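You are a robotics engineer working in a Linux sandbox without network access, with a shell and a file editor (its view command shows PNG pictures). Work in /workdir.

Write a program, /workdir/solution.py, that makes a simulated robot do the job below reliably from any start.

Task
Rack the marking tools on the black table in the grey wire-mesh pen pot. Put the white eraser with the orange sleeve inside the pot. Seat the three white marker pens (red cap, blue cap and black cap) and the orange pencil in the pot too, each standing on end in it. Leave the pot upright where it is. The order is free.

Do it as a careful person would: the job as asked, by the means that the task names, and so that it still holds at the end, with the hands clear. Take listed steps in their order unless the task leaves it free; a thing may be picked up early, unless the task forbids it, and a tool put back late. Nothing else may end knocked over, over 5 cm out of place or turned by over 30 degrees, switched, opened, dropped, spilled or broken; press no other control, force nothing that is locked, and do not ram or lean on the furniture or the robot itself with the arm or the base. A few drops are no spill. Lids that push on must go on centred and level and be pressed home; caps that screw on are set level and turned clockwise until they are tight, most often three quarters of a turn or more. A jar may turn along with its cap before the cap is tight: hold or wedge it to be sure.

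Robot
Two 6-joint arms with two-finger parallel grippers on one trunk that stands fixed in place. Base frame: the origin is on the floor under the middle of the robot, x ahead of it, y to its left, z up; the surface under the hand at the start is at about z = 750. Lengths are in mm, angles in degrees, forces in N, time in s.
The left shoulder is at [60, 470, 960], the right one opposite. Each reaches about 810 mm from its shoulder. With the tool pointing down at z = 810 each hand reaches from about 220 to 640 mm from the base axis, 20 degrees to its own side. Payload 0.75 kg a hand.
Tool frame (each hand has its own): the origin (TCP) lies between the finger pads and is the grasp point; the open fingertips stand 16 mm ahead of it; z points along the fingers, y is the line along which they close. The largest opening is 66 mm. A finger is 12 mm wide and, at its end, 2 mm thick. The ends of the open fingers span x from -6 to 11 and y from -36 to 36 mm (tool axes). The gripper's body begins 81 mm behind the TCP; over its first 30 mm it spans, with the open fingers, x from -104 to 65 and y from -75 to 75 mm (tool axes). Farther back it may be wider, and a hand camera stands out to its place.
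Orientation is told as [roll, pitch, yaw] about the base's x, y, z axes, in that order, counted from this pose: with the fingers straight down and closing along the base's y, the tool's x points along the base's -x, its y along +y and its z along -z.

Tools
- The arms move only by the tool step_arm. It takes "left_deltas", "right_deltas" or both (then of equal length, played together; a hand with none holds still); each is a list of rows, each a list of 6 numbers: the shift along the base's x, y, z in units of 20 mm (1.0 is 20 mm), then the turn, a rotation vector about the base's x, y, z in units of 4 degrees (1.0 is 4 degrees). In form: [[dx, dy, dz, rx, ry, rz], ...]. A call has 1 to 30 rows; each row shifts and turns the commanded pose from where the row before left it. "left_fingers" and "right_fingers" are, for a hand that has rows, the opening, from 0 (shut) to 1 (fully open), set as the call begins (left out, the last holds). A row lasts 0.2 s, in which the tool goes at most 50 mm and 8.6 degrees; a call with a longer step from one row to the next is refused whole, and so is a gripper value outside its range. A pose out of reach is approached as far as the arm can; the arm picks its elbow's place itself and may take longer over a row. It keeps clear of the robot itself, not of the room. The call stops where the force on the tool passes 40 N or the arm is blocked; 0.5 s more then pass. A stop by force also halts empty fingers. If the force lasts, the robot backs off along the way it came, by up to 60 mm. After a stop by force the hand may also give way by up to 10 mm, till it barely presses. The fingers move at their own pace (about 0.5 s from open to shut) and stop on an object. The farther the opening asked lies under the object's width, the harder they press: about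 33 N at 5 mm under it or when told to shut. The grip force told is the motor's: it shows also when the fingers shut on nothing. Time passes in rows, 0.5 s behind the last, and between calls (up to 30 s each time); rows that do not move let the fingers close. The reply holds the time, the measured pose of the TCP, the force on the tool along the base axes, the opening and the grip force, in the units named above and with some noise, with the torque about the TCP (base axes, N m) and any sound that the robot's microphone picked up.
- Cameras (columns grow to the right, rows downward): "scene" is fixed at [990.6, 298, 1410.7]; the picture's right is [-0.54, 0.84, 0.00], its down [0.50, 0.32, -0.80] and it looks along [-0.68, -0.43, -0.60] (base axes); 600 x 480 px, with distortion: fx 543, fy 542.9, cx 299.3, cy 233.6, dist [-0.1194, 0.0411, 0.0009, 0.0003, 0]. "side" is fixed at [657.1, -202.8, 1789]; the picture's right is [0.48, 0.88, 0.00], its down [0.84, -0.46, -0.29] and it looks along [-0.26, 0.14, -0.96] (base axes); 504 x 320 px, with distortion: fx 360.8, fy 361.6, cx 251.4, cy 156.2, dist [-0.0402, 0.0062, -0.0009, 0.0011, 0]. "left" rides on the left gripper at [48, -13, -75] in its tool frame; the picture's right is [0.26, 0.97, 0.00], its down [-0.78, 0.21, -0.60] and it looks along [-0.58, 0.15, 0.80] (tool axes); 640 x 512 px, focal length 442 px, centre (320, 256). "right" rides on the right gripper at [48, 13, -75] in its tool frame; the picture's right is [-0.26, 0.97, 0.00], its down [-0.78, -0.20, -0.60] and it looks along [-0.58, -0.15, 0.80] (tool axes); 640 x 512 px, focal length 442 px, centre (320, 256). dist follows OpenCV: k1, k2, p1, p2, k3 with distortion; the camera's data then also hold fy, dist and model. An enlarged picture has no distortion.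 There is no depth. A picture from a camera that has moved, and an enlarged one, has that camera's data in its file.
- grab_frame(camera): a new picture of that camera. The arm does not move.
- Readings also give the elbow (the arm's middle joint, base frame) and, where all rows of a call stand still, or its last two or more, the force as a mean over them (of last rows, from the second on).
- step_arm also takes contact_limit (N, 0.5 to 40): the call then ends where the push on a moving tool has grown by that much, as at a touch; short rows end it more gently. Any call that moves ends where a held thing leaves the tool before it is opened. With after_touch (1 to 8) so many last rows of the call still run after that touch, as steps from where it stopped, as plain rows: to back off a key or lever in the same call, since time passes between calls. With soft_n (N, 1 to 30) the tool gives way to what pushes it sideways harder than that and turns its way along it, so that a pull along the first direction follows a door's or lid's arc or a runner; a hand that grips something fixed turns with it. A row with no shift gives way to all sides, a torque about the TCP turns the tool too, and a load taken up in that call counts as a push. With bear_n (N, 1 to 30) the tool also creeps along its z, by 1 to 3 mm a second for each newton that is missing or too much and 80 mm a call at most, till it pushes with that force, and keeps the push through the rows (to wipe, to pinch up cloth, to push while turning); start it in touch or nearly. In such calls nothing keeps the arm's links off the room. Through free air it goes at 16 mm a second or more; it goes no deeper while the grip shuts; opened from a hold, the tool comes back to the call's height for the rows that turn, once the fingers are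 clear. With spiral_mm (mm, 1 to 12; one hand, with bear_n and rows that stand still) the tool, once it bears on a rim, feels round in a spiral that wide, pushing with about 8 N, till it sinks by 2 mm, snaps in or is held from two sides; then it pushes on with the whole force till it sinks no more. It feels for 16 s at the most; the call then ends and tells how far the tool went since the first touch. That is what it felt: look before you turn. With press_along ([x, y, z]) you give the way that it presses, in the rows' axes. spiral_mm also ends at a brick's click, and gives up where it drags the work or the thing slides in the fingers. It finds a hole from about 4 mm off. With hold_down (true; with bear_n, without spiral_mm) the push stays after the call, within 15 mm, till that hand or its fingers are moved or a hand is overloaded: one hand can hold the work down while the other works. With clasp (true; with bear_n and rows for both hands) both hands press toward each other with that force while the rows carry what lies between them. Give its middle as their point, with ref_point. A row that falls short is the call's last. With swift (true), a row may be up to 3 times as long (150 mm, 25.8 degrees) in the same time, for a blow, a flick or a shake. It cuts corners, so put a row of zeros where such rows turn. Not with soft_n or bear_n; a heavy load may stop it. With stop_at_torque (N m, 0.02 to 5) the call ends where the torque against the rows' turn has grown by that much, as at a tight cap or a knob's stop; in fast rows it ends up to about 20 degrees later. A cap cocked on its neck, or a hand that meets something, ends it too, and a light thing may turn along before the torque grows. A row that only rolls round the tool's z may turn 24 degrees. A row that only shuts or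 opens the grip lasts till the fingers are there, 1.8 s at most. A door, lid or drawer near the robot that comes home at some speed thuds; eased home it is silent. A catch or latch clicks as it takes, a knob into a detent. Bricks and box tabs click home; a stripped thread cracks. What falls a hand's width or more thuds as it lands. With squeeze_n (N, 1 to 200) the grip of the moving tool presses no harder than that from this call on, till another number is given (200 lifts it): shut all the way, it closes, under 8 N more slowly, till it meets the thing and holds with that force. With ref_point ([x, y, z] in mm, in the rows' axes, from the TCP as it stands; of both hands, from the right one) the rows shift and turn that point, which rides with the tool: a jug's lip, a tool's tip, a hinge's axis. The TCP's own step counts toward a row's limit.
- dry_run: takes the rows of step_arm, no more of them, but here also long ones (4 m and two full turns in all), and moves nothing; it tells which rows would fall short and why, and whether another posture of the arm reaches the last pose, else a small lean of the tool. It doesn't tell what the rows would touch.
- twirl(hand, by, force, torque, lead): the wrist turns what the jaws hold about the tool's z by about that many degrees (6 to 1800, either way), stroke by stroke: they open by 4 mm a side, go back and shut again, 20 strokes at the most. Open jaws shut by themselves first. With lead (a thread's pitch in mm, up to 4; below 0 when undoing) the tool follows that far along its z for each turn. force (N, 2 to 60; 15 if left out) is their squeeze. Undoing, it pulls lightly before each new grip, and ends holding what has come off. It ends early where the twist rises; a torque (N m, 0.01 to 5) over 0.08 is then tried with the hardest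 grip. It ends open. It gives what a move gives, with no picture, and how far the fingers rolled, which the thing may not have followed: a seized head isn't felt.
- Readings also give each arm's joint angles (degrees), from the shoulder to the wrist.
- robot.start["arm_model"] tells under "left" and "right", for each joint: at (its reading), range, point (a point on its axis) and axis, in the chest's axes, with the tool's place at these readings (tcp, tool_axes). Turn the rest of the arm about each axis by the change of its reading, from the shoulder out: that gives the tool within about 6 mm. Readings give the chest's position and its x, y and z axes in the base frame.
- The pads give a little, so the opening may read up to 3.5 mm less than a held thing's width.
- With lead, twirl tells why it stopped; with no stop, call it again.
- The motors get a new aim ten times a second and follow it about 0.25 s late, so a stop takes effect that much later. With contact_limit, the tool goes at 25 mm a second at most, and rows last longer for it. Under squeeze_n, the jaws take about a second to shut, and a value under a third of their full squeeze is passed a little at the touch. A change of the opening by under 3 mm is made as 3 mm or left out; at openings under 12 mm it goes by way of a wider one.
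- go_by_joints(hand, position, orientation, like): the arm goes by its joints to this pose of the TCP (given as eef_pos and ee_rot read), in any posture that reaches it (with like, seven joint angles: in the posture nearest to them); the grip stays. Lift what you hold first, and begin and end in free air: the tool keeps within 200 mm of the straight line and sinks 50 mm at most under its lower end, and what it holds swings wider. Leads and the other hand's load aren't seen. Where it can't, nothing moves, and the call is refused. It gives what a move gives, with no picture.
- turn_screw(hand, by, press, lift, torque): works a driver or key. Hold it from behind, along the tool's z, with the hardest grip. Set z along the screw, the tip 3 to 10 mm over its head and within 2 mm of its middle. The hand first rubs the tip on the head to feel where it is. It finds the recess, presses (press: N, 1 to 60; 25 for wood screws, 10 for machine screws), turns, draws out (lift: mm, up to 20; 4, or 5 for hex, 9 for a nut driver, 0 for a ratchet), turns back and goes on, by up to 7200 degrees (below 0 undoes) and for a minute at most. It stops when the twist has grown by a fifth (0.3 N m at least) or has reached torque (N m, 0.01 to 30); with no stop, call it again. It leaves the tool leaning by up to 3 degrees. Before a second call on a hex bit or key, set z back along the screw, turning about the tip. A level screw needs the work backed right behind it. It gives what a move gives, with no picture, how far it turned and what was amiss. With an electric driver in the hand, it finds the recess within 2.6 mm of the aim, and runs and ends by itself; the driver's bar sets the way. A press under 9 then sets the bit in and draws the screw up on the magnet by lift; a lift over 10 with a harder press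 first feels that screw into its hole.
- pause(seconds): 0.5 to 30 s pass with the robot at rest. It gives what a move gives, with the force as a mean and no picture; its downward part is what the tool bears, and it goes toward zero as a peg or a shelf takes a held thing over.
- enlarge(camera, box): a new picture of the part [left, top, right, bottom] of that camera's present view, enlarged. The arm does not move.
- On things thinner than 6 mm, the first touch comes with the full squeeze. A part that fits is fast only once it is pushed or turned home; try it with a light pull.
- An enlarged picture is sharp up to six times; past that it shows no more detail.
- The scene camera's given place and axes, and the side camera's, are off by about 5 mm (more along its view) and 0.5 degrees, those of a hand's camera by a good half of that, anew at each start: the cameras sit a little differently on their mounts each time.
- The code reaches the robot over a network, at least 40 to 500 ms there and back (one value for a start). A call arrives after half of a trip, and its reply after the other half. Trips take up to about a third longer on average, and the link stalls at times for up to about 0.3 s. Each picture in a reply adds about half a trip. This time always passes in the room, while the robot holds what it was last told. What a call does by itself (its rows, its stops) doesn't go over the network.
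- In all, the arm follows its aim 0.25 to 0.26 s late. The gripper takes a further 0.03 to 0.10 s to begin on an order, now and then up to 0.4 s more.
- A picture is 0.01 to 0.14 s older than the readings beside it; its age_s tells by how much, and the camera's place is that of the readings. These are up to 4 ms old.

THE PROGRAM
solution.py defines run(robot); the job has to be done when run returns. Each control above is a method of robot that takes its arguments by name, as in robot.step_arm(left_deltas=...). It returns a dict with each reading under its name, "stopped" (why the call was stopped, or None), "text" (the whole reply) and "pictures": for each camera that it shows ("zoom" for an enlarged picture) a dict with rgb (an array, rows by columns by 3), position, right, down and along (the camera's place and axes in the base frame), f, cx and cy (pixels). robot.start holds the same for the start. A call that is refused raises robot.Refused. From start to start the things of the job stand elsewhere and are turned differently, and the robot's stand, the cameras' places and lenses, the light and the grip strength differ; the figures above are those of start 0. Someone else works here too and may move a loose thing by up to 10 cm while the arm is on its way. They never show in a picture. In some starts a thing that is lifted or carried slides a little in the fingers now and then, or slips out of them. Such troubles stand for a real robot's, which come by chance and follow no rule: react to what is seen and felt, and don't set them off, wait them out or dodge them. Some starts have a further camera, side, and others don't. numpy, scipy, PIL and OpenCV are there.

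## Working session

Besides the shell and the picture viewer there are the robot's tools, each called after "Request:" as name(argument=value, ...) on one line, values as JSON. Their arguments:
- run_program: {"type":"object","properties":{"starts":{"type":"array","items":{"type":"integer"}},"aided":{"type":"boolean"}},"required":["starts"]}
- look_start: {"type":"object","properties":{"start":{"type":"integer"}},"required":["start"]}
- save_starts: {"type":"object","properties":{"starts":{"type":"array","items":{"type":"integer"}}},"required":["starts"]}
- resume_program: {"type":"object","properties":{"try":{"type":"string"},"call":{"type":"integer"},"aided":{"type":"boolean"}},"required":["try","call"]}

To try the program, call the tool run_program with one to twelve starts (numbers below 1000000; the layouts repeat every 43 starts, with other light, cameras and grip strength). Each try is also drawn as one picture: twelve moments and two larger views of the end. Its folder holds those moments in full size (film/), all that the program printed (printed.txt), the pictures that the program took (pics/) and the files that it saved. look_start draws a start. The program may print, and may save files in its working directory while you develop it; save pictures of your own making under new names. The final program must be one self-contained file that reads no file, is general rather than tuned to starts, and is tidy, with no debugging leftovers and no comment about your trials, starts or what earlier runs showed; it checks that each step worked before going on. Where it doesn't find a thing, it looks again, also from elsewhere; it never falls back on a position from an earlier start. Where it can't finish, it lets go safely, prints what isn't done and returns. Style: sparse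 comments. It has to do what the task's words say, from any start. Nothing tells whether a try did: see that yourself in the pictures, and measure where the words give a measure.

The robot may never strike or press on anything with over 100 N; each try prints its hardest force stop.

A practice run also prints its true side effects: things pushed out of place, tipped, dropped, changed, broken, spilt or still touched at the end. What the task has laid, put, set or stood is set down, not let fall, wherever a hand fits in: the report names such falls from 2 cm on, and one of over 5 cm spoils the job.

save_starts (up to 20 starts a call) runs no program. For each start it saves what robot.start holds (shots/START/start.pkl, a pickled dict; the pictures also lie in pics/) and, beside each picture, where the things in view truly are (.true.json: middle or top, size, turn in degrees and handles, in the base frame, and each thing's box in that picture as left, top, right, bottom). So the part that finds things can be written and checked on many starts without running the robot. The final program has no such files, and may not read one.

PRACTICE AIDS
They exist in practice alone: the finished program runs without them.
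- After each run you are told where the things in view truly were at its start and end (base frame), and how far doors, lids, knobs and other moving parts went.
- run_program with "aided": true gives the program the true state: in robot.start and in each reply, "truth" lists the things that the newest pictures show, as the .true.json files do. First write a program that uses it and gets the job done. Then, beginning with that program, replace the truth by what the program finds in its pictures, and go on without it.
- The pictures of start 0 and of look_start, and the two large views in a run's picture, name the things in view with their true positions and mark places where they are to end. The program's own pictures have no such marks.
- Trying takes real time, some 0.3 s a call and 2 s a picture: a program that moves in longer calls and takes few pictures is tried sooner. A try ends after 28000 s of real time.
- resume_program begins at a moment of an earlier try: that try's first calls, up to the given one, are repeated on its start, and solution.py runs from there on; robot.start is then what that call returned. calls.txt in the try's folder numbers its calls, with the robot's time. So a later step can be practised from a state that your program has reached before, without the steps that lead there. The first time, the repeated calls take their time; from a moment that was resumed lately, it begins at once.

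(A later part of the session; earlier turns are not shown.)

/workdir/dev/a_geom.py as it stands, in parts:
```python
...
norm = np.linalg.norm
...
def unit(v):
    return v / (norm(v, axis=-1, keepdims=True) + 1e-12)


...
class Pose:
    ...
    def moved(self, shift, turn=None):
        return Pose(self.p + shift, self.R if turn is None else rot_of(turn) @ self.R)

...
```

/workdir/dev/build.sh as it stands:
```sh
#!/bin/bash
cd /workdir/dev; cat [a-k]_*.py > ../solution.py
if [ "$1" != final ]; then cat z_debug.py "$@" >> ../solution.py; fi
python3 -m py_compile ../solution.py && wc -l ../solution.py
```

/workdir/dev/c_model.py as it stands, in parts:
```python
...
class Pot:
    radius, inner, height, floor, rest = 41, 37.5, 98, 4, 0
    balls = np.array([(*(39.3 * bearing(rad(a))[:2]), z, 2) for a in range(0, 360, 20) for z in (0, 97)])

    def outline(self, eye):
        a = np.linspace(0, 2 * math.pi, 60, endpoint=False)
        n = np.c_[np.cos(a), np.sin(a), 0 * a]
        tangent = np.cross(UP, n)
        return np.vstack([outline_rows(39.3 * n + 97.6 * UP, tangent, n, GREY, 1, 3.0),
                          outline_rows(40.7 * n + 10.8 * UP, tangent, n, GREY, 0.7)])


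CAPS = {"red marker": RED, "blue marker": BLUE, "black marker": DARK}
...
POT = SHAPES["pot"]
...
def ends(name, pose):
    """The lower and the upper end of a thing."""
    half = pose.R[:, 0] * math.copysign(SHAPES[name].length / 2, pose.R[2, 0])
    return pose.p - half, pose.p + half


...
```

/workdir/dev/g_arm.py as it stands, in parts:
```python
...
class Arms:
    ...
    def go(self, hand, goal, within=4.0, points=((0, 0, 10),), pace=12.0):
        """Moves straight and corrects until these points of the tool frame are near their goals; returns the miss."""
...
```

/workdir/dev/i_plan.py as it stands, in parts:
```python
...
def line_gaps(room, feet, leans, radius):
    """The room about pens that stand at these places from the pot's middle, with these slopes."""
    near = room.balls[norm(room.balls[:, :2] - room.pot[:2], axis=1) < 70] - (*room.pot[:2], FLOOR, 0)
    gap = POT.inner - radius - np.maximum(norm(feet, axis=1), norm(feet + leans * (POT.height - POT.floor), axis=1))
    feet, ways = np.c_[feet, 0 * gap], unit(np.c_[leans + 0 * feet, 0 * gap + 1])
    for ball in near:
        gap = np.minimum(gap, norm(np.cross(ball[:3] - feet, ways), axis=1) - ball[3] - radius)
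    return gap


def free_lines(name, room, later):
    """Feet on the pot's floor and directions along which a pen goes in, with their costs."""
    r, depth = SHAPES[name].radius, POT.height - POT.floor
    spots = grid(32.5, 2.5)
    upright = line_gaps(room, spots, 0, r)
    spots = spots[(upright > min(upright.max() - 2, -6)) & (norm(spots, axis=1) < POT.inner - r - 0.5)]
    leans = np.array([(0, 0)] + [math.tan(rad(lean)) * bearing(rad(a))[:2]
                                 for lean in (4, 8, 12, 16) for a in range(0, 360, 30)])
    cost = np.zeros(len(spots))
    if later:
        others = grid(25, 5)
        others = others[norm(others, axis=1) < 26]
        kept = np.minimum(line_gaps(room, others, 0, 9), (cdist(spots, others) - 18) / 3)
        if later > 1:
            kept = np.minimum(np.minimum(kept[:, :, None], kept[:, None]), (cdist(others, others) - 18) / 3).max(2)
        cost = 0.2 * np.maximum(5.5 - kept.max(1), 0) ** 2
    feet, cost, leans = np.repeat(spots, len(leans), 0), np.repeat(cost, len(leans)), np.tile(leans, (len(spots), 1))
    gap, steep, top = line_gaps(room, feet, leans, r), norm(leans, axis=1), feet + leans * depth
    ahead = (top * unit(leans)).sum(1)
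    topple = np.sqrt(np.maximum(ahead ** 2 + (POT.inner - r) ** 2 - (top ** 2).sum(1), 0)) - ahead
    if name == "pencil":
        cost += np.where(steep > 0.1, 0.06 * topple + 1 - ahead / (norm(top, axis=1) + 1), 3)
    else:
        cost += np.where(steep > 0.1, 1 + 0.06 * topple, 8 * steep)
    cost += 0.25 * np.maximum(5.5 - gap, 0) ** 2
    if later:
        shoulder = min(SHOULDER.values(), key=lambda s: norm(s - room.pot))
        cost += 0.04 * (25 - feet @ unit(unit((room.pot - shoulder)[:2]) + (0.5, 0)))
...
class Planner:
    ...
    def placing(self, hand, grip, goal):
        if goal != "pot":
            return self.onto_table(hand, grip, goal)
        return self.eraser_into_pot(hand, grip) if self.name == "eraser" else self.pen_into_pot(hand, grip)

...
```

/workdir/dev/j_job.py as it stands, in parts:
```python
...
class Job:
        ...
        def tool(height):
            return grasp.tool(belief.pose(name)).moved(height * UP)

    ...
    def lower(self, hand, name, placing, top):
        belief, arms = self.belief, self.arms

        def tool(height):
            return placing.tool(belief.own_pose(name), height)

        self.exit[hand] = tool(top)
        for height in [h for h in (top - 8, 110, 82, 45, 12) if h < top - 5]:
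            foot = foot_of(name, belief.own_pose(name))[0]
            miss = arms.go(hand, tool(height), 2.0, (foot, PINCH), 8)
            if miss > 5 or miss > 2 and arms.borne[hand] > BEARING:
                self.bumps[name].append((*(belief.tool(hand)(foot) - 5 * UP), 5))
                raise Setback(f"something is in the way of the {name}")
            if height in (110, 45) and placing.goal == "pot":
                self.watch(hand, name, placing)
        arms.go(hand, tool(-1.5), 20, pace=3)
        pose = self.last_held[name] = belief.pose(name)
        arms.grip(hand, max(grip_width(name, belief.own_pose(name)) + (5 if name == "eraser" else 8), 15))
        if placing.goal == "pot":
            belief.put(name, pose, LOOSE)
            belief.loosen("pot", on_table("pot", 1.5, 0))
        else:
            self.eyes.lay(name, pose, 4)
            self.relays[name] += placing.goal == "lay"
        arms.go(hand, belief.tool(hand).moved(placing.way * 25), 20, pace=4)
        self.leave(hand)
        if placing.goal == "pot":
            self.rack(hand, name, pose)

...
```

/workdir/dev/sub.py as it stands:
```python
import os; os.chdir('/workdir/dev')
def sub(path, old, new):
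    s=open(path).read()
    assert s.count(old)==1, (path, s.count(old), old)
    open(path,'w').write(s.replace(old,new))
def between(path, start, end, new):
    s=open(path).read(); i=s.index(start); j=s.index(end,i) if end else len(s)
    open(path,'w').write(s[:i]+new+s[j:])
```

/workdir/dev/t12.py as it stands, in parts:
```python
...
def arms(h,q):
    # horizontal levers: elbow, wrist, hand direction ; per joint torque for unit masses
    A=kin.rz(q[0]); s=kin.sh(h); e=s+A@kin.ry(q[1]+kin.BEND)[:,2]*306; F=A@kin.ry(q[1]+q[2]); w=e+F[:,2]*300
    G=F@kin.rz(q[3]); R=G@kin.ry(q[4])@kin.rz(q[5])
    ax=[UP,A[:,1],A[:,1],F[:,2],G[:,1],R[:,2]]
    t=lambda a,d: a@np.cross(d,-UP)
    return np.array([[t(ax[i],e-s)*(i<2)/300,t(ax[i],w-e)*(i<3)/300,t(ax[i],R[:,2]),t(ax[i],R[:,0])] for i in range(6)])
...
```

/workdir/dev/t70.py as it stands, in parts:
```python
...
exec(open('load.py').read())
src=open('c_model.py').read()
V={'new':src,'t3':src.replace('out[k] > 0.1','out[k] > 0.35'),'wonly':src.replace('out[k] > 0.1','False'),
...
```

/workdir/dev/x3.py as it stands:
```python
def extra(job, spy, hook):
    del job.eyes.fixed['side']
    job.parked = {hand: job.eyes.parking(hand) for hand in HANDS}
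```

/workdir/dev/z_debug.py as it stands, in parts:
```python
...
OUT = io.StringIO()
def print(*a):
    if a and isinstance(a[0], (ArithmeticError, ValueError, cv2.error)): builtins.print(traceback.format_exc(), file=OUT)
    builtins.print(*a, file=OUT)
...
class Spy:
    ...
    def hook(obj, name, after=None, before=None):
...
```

View /tmp/a.jpg

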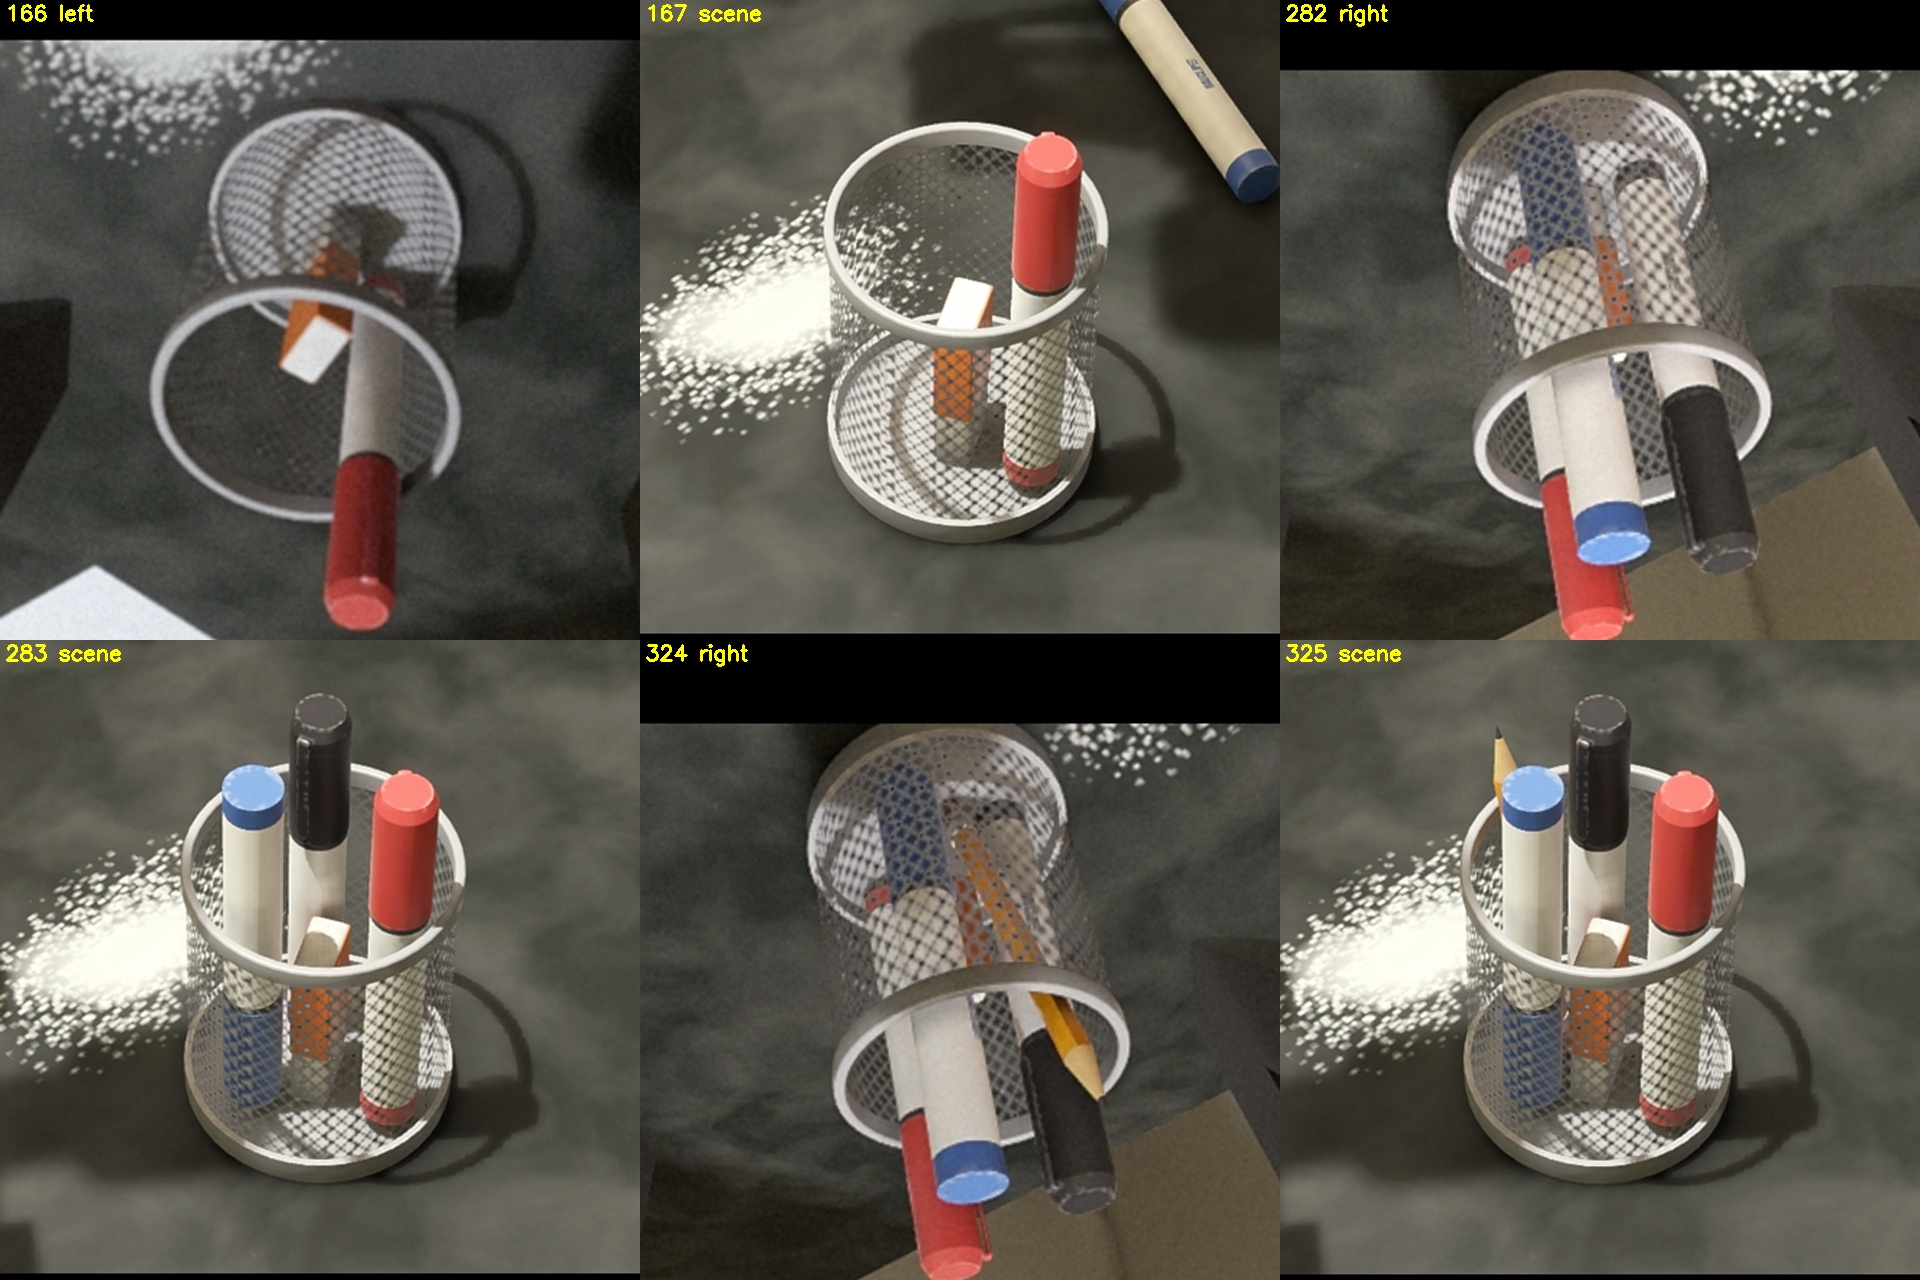

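```bash
cd /workdir/dev && cat > t74.py <<'EOF'
import glob,pickle,numpy as np,math
out=[]
for f in sorted(glob.glob('../runs/02[1-8]*/log.pkl')):
    log=pickle.load(open(f,'rb')); T=log[-1]['truth']
    pot=[t for t in T if t['name']=='pen pot']
    if not pot: continue
    c=np.array(pot[0]['centre'],float)
    for t in T:
        if t['name'] in('marker pen','orange pencil'):
            d=np.array(t['centre'],float)-c
            if np.linalg.norm(d[:2])<40: out.append((f[8:-8],t['name'],d,t['yaw'],t['tilt'],pot[0]['yaw'],t))
print(out[0][-1]); print(out[3][-1])
for kind,r,L in (('marker pen',8.55,135),('orange pencil',3.7,128)):
    res=[]
    for run,n,d,yaw,tilt,py,t in out:
        if n!=kind: continue
        lean=abs(90-abs(tilt))
        if lean<1.5: res.append((np.linalg.norm(d[:2])+r,'up',lean,(math.degrees(math.atan2(d[1],d[0]))-py)%360)); continue
        a=np.array([math.cos(math.radians(yaw)),math.sin(math.radians(yaw))])*math.tan(math.radians(lean))
        res.append((max(np.linalg.norm(d[:2]+s*a*(49-d[2])) for s in(1,-1))+r,'lean',lean,0))
    for k in('up','lean'):
        v=[x[0] for x in res if x[1]==k]
        if v: print(kind,k,len(v),np.percentile(v,[5,25,50,75,90,97,100]).round(1))
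    print(sorted([(round(x[0],1),round(x[3])) for x in res if x[1]=='up'])[-25:])
    print(sorted([(round(x[0],1),x[2]) for x in res if x[1]=='lean'])[-60:])
EOF
python3 t74.py
```

```text
{'name': 'marker pen', 'centre': [486.0, 202.0, 821.0], 'size': [135.0, 20.0, 18.0], 'yaw': -117.0, 'tilt': 90, 'foot_top_z': [754.0, 889.0]}
{'name': 'orange pencil', 'centre': [461.0, 220.0, 817.0], 'size': [128.0, 8.0, 7.0], 'yaw': -91.0, 'tilt': 98, 'foot_top_z': [753.0, 881.0]}
marker pen up 213 [27.6 30.  31.4 32.7 33.8 34.6 35.8]
marker pen lean 2 [33.4 33.8 34.3 34.9 35.2 35.3 35.4]
[(np.float64(33.6), 184), (np.float64(33.7), 175), (np.float64(33.7), 263), (np.float64(33.8), 72), (np.float64(33.8), 146), (np.float64(33.8), 211), (np.float64(33.9), 67), (np.float64(33.9), 157), (np.float64(34.0), 55), (np.float64(34.0), 155), (np.float64(34.1), 60), (np.float64(34.1), 333), (np.float64(34.2), 174), (np.float64(34.2), 177), (np.float64(34.4), 309), (np.float64(34.5), 59), (np.float64(34.6), 49), (np.float64(34.6), 67), (np.float64(34.6), 203), (np.float64(34.8), 49), (np.float64(34.8), 71), (np.float64(35.0), 155), (np.float64(35.0), 216), (np.float64(35.5), 219), (np.float64(35.8), 314)]
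[(np.float64(33.3), 20), (np.float64(35.4), 23)]
orange pencil up 3 [26.5 27.3 28.3 29.  29.4 29.6 29.7]
orange pencil lean 69 [30.6 34.4 35.4 36.2 36.6 36.9 37.2]
[(np.float64(26.3), 84), (np.float64(28.3), 305), (np.float64(29.7), 203)]
[(np.float64(33.2), 4), (np.float64(33.5), 3), (np.float64(33.6), 3), (np.float64(33.7), 6), (np.float64(34.1), 10), (np.float64(34.2), 8), (np.float64(34.3), 8), (np.float64(34.4), 8), (np.float64(34.4), 13), (np.float64(34.5), 7), (np.float64(34.5), 8), (np.float64(34.5), 9), (np.float64(34.7), 6), (np.float64(34.7), 7), (np.float64(34.7), 9), (np.float64(34.8), 9), (np.float64(35.0), 9), (np.float64(35.0), 11), (np.float64(35.0), 11), (np.float64(35.1), 8), (np.float64(35.2), 9), (np.float64(35.2), 10), (np.float64(35.3), 7), (np.float64(35.3), 10), (np.float64(35.3), 12), (np.float64(35.4), 6), (np.float64(35.4), 14), (np.float64(35.5), 14), (np.float64(35.6), 7), (np.float64(35.6), 9), (np.float64(35.6), 10), (np.float64(35.6), 10), (np.float64(35.6), 11), (np.float64(35.7), 7), (np.float64(35.7), 9), (np.float64(35.7), 10), (np.float64(35.8), 9), (np.float64(35.8), 10), (np.float64(35.8), 11), (np.float64(36.0), 10), (np.float64(36.0), 11), (np.float64(36.1), 10), (np.float64(36.2), 8), (np.float64(36.2), 13), (np.float64(36.3), 10), (np.float64(36.3), 10), (np.float64(36.4), 11), (np.float64(36.4), 13), (np.float64(36.5), 8), (np.float64(36.5), 9), (np.float64(36.5), 10), (np.float64(36.6), 9), (np.float64(36.6), 10), (np.float64(36.6), 11), (np.float64(36.6), 11), (np.float64(36.7), 12), (np.float64(36.7), 15), (np.float64(36.9), 13), (np.float64(37.0), 11), (np.float64(37.2), 6)]
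```

```bash
cd /workdir/dev && python3 - <<'EOF'
from sub import *
sub('c_model.py', "    radius, inner, height, floor, rest = 41, 37.5, 98, 4, 0", "    radius, inner, bore, height, floor, rest = 41, 37.5, 35.5, 98, 4, 0")
sub('i_plan.py', "    gap = POT.inner - radius - np.maximum(", "    gap = POT.bore - radius - np.maximum(")
sub('i_plan.py', "(norm(spots, axis=1) < POT.inner - r - 0.5)]", "(norm(spots, axis=1) < POT.bore - r)]")
sub('i_plan.py', "ahead ** 2 + (POT.inner - r) ** 2", "ahead ** 2 + (POT.bore - r) ** 2")
sub('j_job.py', """        arms.go(hand, tool(-1.5), 20, pace=3)
        pose = self.last_held""", """        arms.go(hand, tool(-1.5), 20, pace=3)
        if placing.goal == "pot" and name in CAPS and belief.tool(hand).p[2] > tool(2.5).p[2]:
            # Short of the floor, the cap may be resting on the rim.
            placing.pose = placing.pose.moved(3 * unit((belief.pose("pot").p - placing.pose.p) * (1, 1, 0)))
            for height in (9, -1.5):
                arms.go(hand, tool(height), 20, pace=3)
        pose = self.last_held""")
EOF
./build.sh x3.py; sed -n 459,500p ../runs/031_start100535/dbg.txt | cut -c1-190 | grep -v "pursue n=76\|pursue n=406"; sed -n '/===== eraser/,/===== red/p' ../runs/031_start100535/dbg.txt | tail -18 | cut -c1-190
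```

```text
2431 ../solution.py
[350] pursue n=1 score 0.51 blu@[431. 106. 821.] lean 1 moved [-0.  -0.2  0.1] 0deg le:0.00/0.0 sc:0.51/0.5
[350] pursue n=1 score 0.25 bla@[440. 131. 821.] lean 0 moved [-0.2 -0.1 -0. ] 0deg le:0.08/0.1 sc:0.27/0.8
[350] pursue n=444 score 0.25 bla@[440. 131. 821.] lean 0 moved [-0.2 -0.1 -0. ] 0deg le:0.08/0.1 sc:0.27/0.8
[352] go [422.  72. 945.] miss 1.2 off [ 0.2  0.4 -1.7] w 6.5 F [2.1, -6.0, 6.7]
[353] go [427.  72. 908.] miss 0.8 off [ 0.2  0.5 -0.5] w 6.5 F [0.8, -3.4, 4.6]
[354] t=806 left: 
[355] t=806 left: 
[356] t=806 scene: pen@[444.  85. 862.] lean 8 m0.82; pot@[451. 112. 749.] m0.56
[355] pursue n=1 score 0.49 era@[455. 114. 764.] moved [ 0.1 -0.1 -0. ] 0deg le:0.00/0.0 sc:0.49/0.7
[355] pursue n=1 score 0.68 red@[474. 122. 822.] lean 12 moved [-0.  -0.2 -0.3] 0deg le:0.90/0.5 sc:0.52/1.0
[355] pursue n=1 score 0.46 blu@[432. 107. 822.] lean 1 moved [0.4 0.4 1.1] 1deg le:0.16/0.1 sc:0.55/0.4
[355] pursue n=1 score 0.33 bla@[441. 132. 822.] lean 1 moved [0.9 0.6 0.6] 1deg le:0.49/0.3 sc:0.25/0.9
[355] pursue n=443 score 0.33 bla@[441. 132. 822.] lean 1 moved [0.9 0.6 0.6] 1deg le:0.49/0.3 sc:0.25/0.9
[357] go [432.  72. 875.] miss 0.9 off [-0.6  0.4  0.9] w 6.5 F [-5.0, 9.2, 4.6]
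[358] go [434.  72. 861.] miss 1.3 off [-0.7  0.8  1.2] w 6.5 F [-13.5, 25.8, 6.5]
[359] grip 16 -> 16.7 tool [433.9  73.  861.3] lowest 849.4
[360] go [430.  73. 886.] miss 4.1 off [-0.6  1.  -6.5] w 16.7 F [2.2, -1.9, -9.1]
[361] go [ 413.   72. 1013.] miss 0.6 off [ 0.2 -0.1 -1. ] w 16.7 F [6.6, -14.3, -4.7]
[362] travel left [-43.   8. 100.   2.  57.  -3.] err 0.3
[363] t=829 left: pot@[452. 112. 749.] m0.39
[364] t=829 scene: pot@[452. 113. 749.] m0.48
[363] pursue n=1 score 0.33 era@[455. 115. 765.] moved [-0.1  0.6  0.3] 1deg le:0.29/0.6 sc:0.37/0.6
[363] pursue n=618 score 0.33 era@[455. 115. 765.] moved [-0.1  0.6  0.3] 1deg le:0.29/0.6 sc:0.37/0.6
[363] pursue n=1 score 0.10 red@[472. 122. 821.] lean 12 moved [-1.9  0.6 -0.5] 0deg le:0.01/0.5 sc:0.18/1.0
[363] pursue n=444 score 0.49 red@[470. 125. 821.] lean 15 moved [-3.8  3.3 -0.9] 5deg le:0.36/0.5 sc:0.61/1.0
[363] pursue n=1 score 0.64 blu@[431. 107. 821.] lean 0 moved [-0.8 -0.3 -1.3] 0deg le:0.57/1.0 sc:0.72/0.5
[363] pursue n=1 score 0.46 bla@[440. 131. 821.] lean 1 moved [-1.  -0.2 -0.9] 2deg le:0.63/1.0 sc:0.28/0.7
[363] pursue n=1 score 0.23 pen@[449.  84. 817.] lean 9 moved [-1.2  1.2  0.2] 2deg le:-0.05/0.1 sc:0.29/1.0
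[363] pursue n=1345 score 0.65 pen@[451.  89. 819.] lean 7 moved [1.1 5.6 1.7] 4deg le:0.07/0.0 sc:0.68/1.0
[365] travel left [  8. -25. 128.   0.  77.   0.] err 0.6
strays []
cpu 119 calls 366 pictures 118 attempts {'eraser': 2, 'pencil': 3, 'red marker': 3, 'blue marker': 1, 'black marker': 1}
left [ 0.6 -0.3  0.2 -2.5 -0.   2.8] [-3.   3.3  1.7] [-0.2 -3.  -2.7] sd [0.3 0.4 0.5]
right [-0.6 -0.2  0.1  2.2  2.4 -1.2] [ 1.  -0.3 -0.5] [2.3 0.5 2.9] sd [0.4 0.6 0.7]
scene [-6.  -3.4 -3.8] [ 0.4 -0.2 -0. ]
lower pot cost 2.8 foot [ -4.  -20.7   9.3] top [ -4.  -20.7  71.3] az -103
[83] go [454. 142. 946.] miss 1.3 off [ 0.6  0.6 -1.3] w 10.5 F [-3.2, 2.3, 2.9]
[84] go [453. 142. 944.] miss 1.0 off [ 0.1 -1.   0.3] w 10.5 F [9.0, -3.3, 2.3]
[85] t=238 left: era@[453. 136. 904.] lean 0 m0.68; pen@[251. -10. 754.] m0.78
[86] go [451. 131. 916.] miss 1.8 off [0.1 1.3 2. ] w 10.5 F [5.4, -1.5, 7.1]
[87] go [447. 117. 879.] miss 1.8 off [-0.2  1.1  2.4] w 10.5 F [4.1, -0.9, 6.2]
[88] t=243 left: era@[446. 114. 841.] lean 1 m0.63; pen@[251. -10. 754.] m0.58; pot@[446. 114. 750.] m0.35
[90] go [444. 104. 846.] miss 1.4 off [-0.5  0.2 -1.8] w 10.5 F [-17.1, 12.5, 2.0]
[91] go [442.  99. 832.] miss 2.0 off [ 0.7 -1.2  2.3] w 10.5 F [-4.4, 4.1, 4.8]
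[92] grip 18 -> 18.7 tool [442.9  97.9 834.6] lowest 816.4
[93] go [445. 107. 858.] miss 1.7 off [-0.9 -0.2 -2.2] w 18.7 F [8.3, -7.4, -7.9]
[94] go [454. 145. 954.] miss 1.4 off [-0.6  0.  -2.1] w 18.7 F [1.1, -1.4, -8.0]
[95] travel left [-43.   8. 101.   3.  57.  -3.] err 0.7
[96] t=263 left: pot@[445. 114. 750.] m0.50
[97] t=263 scene: pot@[446. 115. 750.] m0.58
[96] pursue n=1 score 0.03 era@[442.  92. 795.] lean 1 moved [-0.5 -0.2  0.5] 0deg le:0.02/1.0 sc:0.05/1.0
[96] pursue n=1786 score 0.32 era@[444. 117. 765.] lean 83 moved [  1.4  25.5 -30. ] 97deg le:0.43/1.0 sc:0.21/1.0
===== red marker
```

```bash
cd /workdir/dev && cat > x5.py <<'EOF'
def extra(job, spy, hook):
    def lowering(hand, name, P, top):
        if P.goal == 'pot' and name in CAPS:
            f, t = ends(name, P.pose); d = (f + (t - f) * 94 / 135 - job.belief.pose('pot').p) * (1, 1, 0)
            shift = unit(d) * (26.5 - norm(d)); P.pose = P.pose.moved(shift); P.aside = P.aside - shift
            print('PUSHED OUT', shift, 'cap up' if P.pose.R[2, 0] > 0 else 'cap down')
    hook(job, 'lower', before=lowering)
EOF
./build.sh x5.py
```

```text
2435 ../solution.py
```

Request:
run_program(starts=[965406,128381,369483,60133,869417,887459], aided=true)

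```text
start 965406: the program ran to its end; ended at 735 s after 355 calls; force stops 2, the hardest at 40 N; side effects: none; picture: runs/032_start965406/film.png
truly, at the start (base frame, mm): eraser middle [583.0, 157.0, 756.0], turned 41.0 degrees; pen pot middle [456.0, 128.0, 799.0], turned -123.0 degrees; marker pen middle [597.0, 320.0, 759.0], turned 161.0 degrees; marker pen middle [389.0, 291.0, 759.0], turned 161.0 degrees; marker pen middle [303.0, -92.0, 759.0], turned -7.0 degrees; orange pencil middle [307.0, 65.0, 753.0], turned -53.0 degrees; white tailor's chalk middle [300.0, -29.0, 753.0], turned -90.0 degrees
truly, at the end (base frame, mm): eraser middle [459.0, 126.0, 785.0], turned 76.0 degrees; pen pot middle [460.0, 131.0, 799.0], turned -124.0 degrees; marker pen middle [480.0, 124.0, 821.0], turned -117.0 degrees; marker pen middle [476.0, 152.0, 821.0], turned -91.0 degrees; marker pen middle [439.0, 139.0, 821.0], turned 34.0 degrees; orange pencil middle [436.0, 120.0, 817.0], turned 163.0 degrees
cpu 93 calls 355 pictures 125 attempts {'eraser': 3, 'pencil': 1, 'red

start 128381: the program ran to its end; ended at 636 s after 334 calls; force stops 0; side effects: none; picture: runs/032_start128381/film.png
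truly, at the start (base frame, mm): eraser middle [532.0, -206.0, 756.0], turned 94.0 degrees; pen pot middle [500.0, -78.0, 799.0], turned -90.0 degrees; marker pen middle [556.0, 125.0, 759.0], turned -73.0 degrees; marker pen middle [421.0, 152.0, 759.0], turned 62.0 degrees; marker pen middle [532.0, -315.0, 759.0], turned -41.0 degrees; orange pencil middle [373.0, -144.0, 753.0], turned 62.0 degrees; white tailor's chalk middle [350.0, -278.0, 753.0], turned -90.0 degrees
truly, at the end (base frame, mm): eraser middle [502.0, -78.0, 785.0], turned 106.0 degrees; pen pot middle [500.0, -80.0, 799.0], turned -90.0 degrees; marker pen middle [491.0, -57.0, 821.0], turned -76.0 degrees; marker pen middle [517.0, -100.0, 821.0], turned 67.0 degrees; marker pen middle [492.0, -102.0, 821.0], turned -3.0 degrees; orange pencil middle [480.0, -97.0, 816.0], turned 85.0 degrees; white tailor's chalk middle [350.0, -278.0, 753.0], turned -90.0 degrees
[237] TEXT ['stopped in row 1 (right hand): the held thing left the to | the right arm stopped: stopped in row 1 (right hand): the held thing l | cpu 117 calls 334 pictures 114 attempts {'eraser': 3, 'pencil': 1, 're

start 369483: the program ran to its end; ended at 673 s after 341 calls; force stops 0; side effects: none; picture: runs/032_start369483/film.png
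truly, at the start (base frame, mm): eraser middle [484.0, -30.0, 756.0], turned -66.0 degrees; pen pot middle [400.0, -11.0, 799.0], turned -90.0 degrees; marker pen middle [511.0, 236.0, 759.0], turned 46.0 degrees; marker pen middle [296.0, 255.0, 759.0], turned -85.0 degrees; marker pen middle [371.0, -293.0, 759.0], turned -114.0 degrees; orange pencil middle [300.0, -103.0, 753.0], turned 47.0 degrees; white tailor's chalk middle [250.0, -211.0, 753.0], turned -90.0 degrees
truly, at the end (base frame, mm): eraser middle [408.0, -8.0, 785.0], turned -84.0 degrees; pen pot middle [400.0, -15.0, 799.0], turned -90.0 degrees; marker pen middle [394.0, 8.0, 821.0], turned -109.0 degrees; marker pen middle [412.0, -38.0, 821.0], turned -6.0 degrees; marker pen middle [380.0, -34.0, 822.0], turned 20.0 degrees; orange pencil middle [376.0, -8.0, 816.0], turned -21.0 degrees; white tailor's chalk middle [250.0, -211.0, 753.0], turned -90.0 degrees
[166] TEXT ['stopped in row 7 (left hand): the held thing left the too | the left arm stopped: stopped in row 7 (left hand): the held thing lef | cpu 119 calls 341 pictures 127 attempts {'eraser': 2, 'pencil': 2, 're

start 60133: the program ran to its end; ended at 653 s after 289 calls; force stops 0; side effects: none; picture: runs/032_start60133/film.png
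truly, at the start (base frame, mm): eraser middle [537.0, -352.0, 756.0], turned 154.0 degrees; pen pot middle [500.0, -124.0, 799.0], turned -90.0 degrees; marker pen middle [587.0, 99.0, 759.0], turned 98.0 degrees; marker pen middle [423.0, -25.0, 759.0], turned -12.0 degrees; marker pen middle [421.0, -214.0, 759.0], turned -84.0 degrees; orange pencil middle [328.0, -264.0, 753.0], turned 163.0 degrees; white tailor's chalk middle [350.0, -324.0, 753.0], turned -90.0 degrees
truly, at the end (base frame, mm): eraser middle [507.0, -118.0, 785.0], turned -74.0 degrees; pen pot middle [504.0, -124.0, 799.0], turned -90.0 degrees; marker pen middle [482.0, -110.0, 821.0], turned -25.0 degrees; marker pen middle [528.0, -132.0, 821.0], turned -95.0 degrees; marker pen middle [493.0, -147.0, 821.0], turned 79.0 degrees; orange pencil middle [516.0, -148.0, 817.0], turned 121.0 degrees; white tailor's chalk middle [350.0, -324.0, 753.0], turned -90.0 degrees
the blue marker isn't where it was | cpu 98 calls 289 pictures 105 attempts {'eraser': 2, 'pencil': 1, 'red

start 869417: the program ran to its end; ended at 669 s after 322 calls; force stops 0; side effects: none; picture: runs/032_start869417/film.png
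truly, at the start (base frame, mm): eraser middle [585.0, -126.0, 756.0], turned 102.0 degrees; pen pot middle [500.0, -124.0, 799.0], turned -90.0 degrees; marker pen middle [499.0, 140.0, 759.0], turned -84.0 degrees; marker pen middle [400.0, -8.0, 759.0], turned 166.0 degrees; marker pen middle [492.0, -416.0, 759.0], turned 19.0 degrees; orange pencil middle [360.0, -92.0, 753.0], turned 20.0 degrees; white tailor's chalk middle [350.0, -324.0, 753.0], turned -90.0 degrees
truly, at the end (base frame, mm): eraser middle [497.0, -120.0, 785.0], turned 101.0 degrees; pen pot middle [493.0, -124.0, 799.0], turned -92.0 degrees; marker pen middle [479.0, -106.0, 821.0], turned -34.0 degrees; marker pen middle [514.0, -136.0, 821.0], turned 78.0 degrees; marker pen middle [474.0, -142.0, 821.0], turned 68.0 degrees; orange pencil middle [494.0, -149.0, 817.0], turned 102.0 degrees; white tailor's chalk middle [350.0, -324.0, 753.0], turned -90.0 degrees
cpu 95 calls 322 pictures 107 attempts {'eraser': 2, 'pencil': 1, 'red

start 887459: the program ran to its end; ended at 650 s after 350 calls; force stops 0; side effects: none; picture: runs/032_start887459/film.png
truly, at the start (base frame, mm): eraser middle [482.0, -11.0, 756.0], turned -5.0 degrees; pen pot middle [573.0, 90.0, 799.0], turned -107.0 degrees; marker pen middle [540.0, 286.0, 759.0], turned -56.0 degrees; marker pen middle [276.0, 299.0, 759.0], turned -137.0 degrees; marker pen middle [351.0, -230.0, 759.0], turned 24.0 degrees; orange pencil middle [373.0, 79.0, 753.0], turned -40.0 degrees; white tailor's chalk middle [300.0, -109.0, 753.0], turned -90.0 degrees
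truly, at the end (base frame, mm): eraser middle [587.0, 83.0, 785.0], turned 108.0 degrees; pen pot middle [574.0, 95.0, 799.0], turned -109.0 degrees; marker pen middle [595.0, 114.0, 821.0], turned -5.0 degrees; marker pen middle [562.0, 76.0, 821.0], turned -2.0 degrees; marker pen middle [565.0, 117.0, 821.0], turned -1.0 degrees; orange pencil middle [549.0, 94.0, 817.0], turned -178.0 degrees
cpu 121 calls 350 pictures 120 attempts {'eraser': 2, 'pencil': 2, 're
```

```bash
cd /workdir/dev && for r in ../runs/032_*; do echo $r; python3 - "$r/dbg.txt" <<'EOF'
import sys,re
L=open(sys.argv[1]).read().split('\n')
for i,l in enumerate(L):
    if l.startswith('PUSHED'):
        j=i
        while ' grip ' not in L[j] and not L[j].startswith('!!!'): j+=1
        g=[x for x in L[i:j] if '] go ' in x]
        print('  ',l.split(']')[1],len(g),' | '.join(re.sub(r'.*off \[(.*?)\].*F \[.*, (.*)\]',r'\1 F\2',x) for x in g[4:]))
EOF
done
```

```text
../runs/032_start128381
    cap down 6 -0.6 -0.3 -2.3 F4.3 |  0.1 -0.4  2.3 F5.8
    cap down 6 -0.8 -0.7 -0.6 F5.1 | 1.  0.4 3.3 F6.6
    cap down 6 -0.1  0.3  0.2 F6.3 | -0.   0.4  2.1 F6.5
../runs/032_start369483
    cap down 6  0.6 -0.3  0.7 F6.2 |  0.8 -0.5  1.  F7.9
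    cap down 6 -0.3 -0.4  0.8 F4.5 |  0.9 -0.4  0.6 F6.2
    cap up 6 1.  0.4 0.2 F4.1 | 0.3 0.5 1.  F6.0
../runs/032_start60133
    cap up 6 -0.1  0.4 -1.4 F3.6 | -1.  -0.7  1.5 F4.5
    cap down 6  0.6 -0.3 -0.6 F5.7 | -0.   0.3  0.6 F5.9
    cap up 6  0.  -0.8 -0.8 F6.3 |  0.8 -0.6  0.5 F5.4
../runs/032_start869417
    cap down 6  0.7 -1.1  1.  F5.9 | -0.3 -1.   2.3 F7.3
    cap up 8  0.  -1.1 -0.6 F4.7 | 1.5 0.1 4.3 F8.9 |  0.3 -0.5 -1.4 F-8.4 |  0.6 -0.6  2.5 F6.7
    cap down 6  0.8 -1.1 -1.6 F5.5 |  0.5 -0.7  2.9 F9.5
../runs/032_start887459
    cap down 6  0.3 -0.1  1.  F5.4 |  0.2 -0.2  1.4 F4.8
    cap down 6 -0.   0.8  0.9 F4.4 |  0.2 -0.2  1.6 F5.3
    cap down 6 -0.7 -0.4  0.2 F5.0 |  0.5 -0.7  1.9 F4.6
../runs/032_start965406
    cap up 8 -0.9  0.3  0.9 F3.8 |  0.7 -0.3  5.2 F8.1 | -0.7  0.4 -3.7 F-8.5 | -1.2  0.4 -0.4 F6.9
    cap down 6 -0.3  0.5  0.1 F4.1 | -0.2  0.2  1.8 F8.0
    cap up 6  0.9 -0.3  0.2 F5.1 | -0.2  0.7  0.8 F8.6
```

```bash
cd /workdir/dev && mkdir -p old/v25 && cp [a-k]_*.py old/v25/ && ./build.sh && python3 -c "
import random,os
random.seed(77)
used={int(d.split('start')[1]) for d in os.listdir('../runs') if 'start' in d}
for b in range(2):
    L=list(range(30)); random.shuffle(L)
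    S=[43*random.randrange(100,23000)+l for l in L]
    assert not used&set(S)
    for i in range(0,30,10): print(S[i:i+10])
"
```

```text
2428 ../solution.py
[756685, 666038, 293110, 322168, 274388, 105592, 118337, 286275, 986706, 793502]
[620922, 843119, 763400, 111820, 144966, 303064, 467684, 127929, 138059, 817148]
[654176, 116072, 762313, 154330, 387456, 630946, 887827, 782137, 175448, 499470]
[83136, 921073, 668677, 979247, 926524, 138419, 211995, 424505, 752737, 133654]
[28477, 688387, 501601, 589716, 815301, 5293, 91959, 682640, 210637, 41945]
[15831, 342351, 128546, 943481, 661266, 164155, 554167, 674843, 149570, 195421]
```

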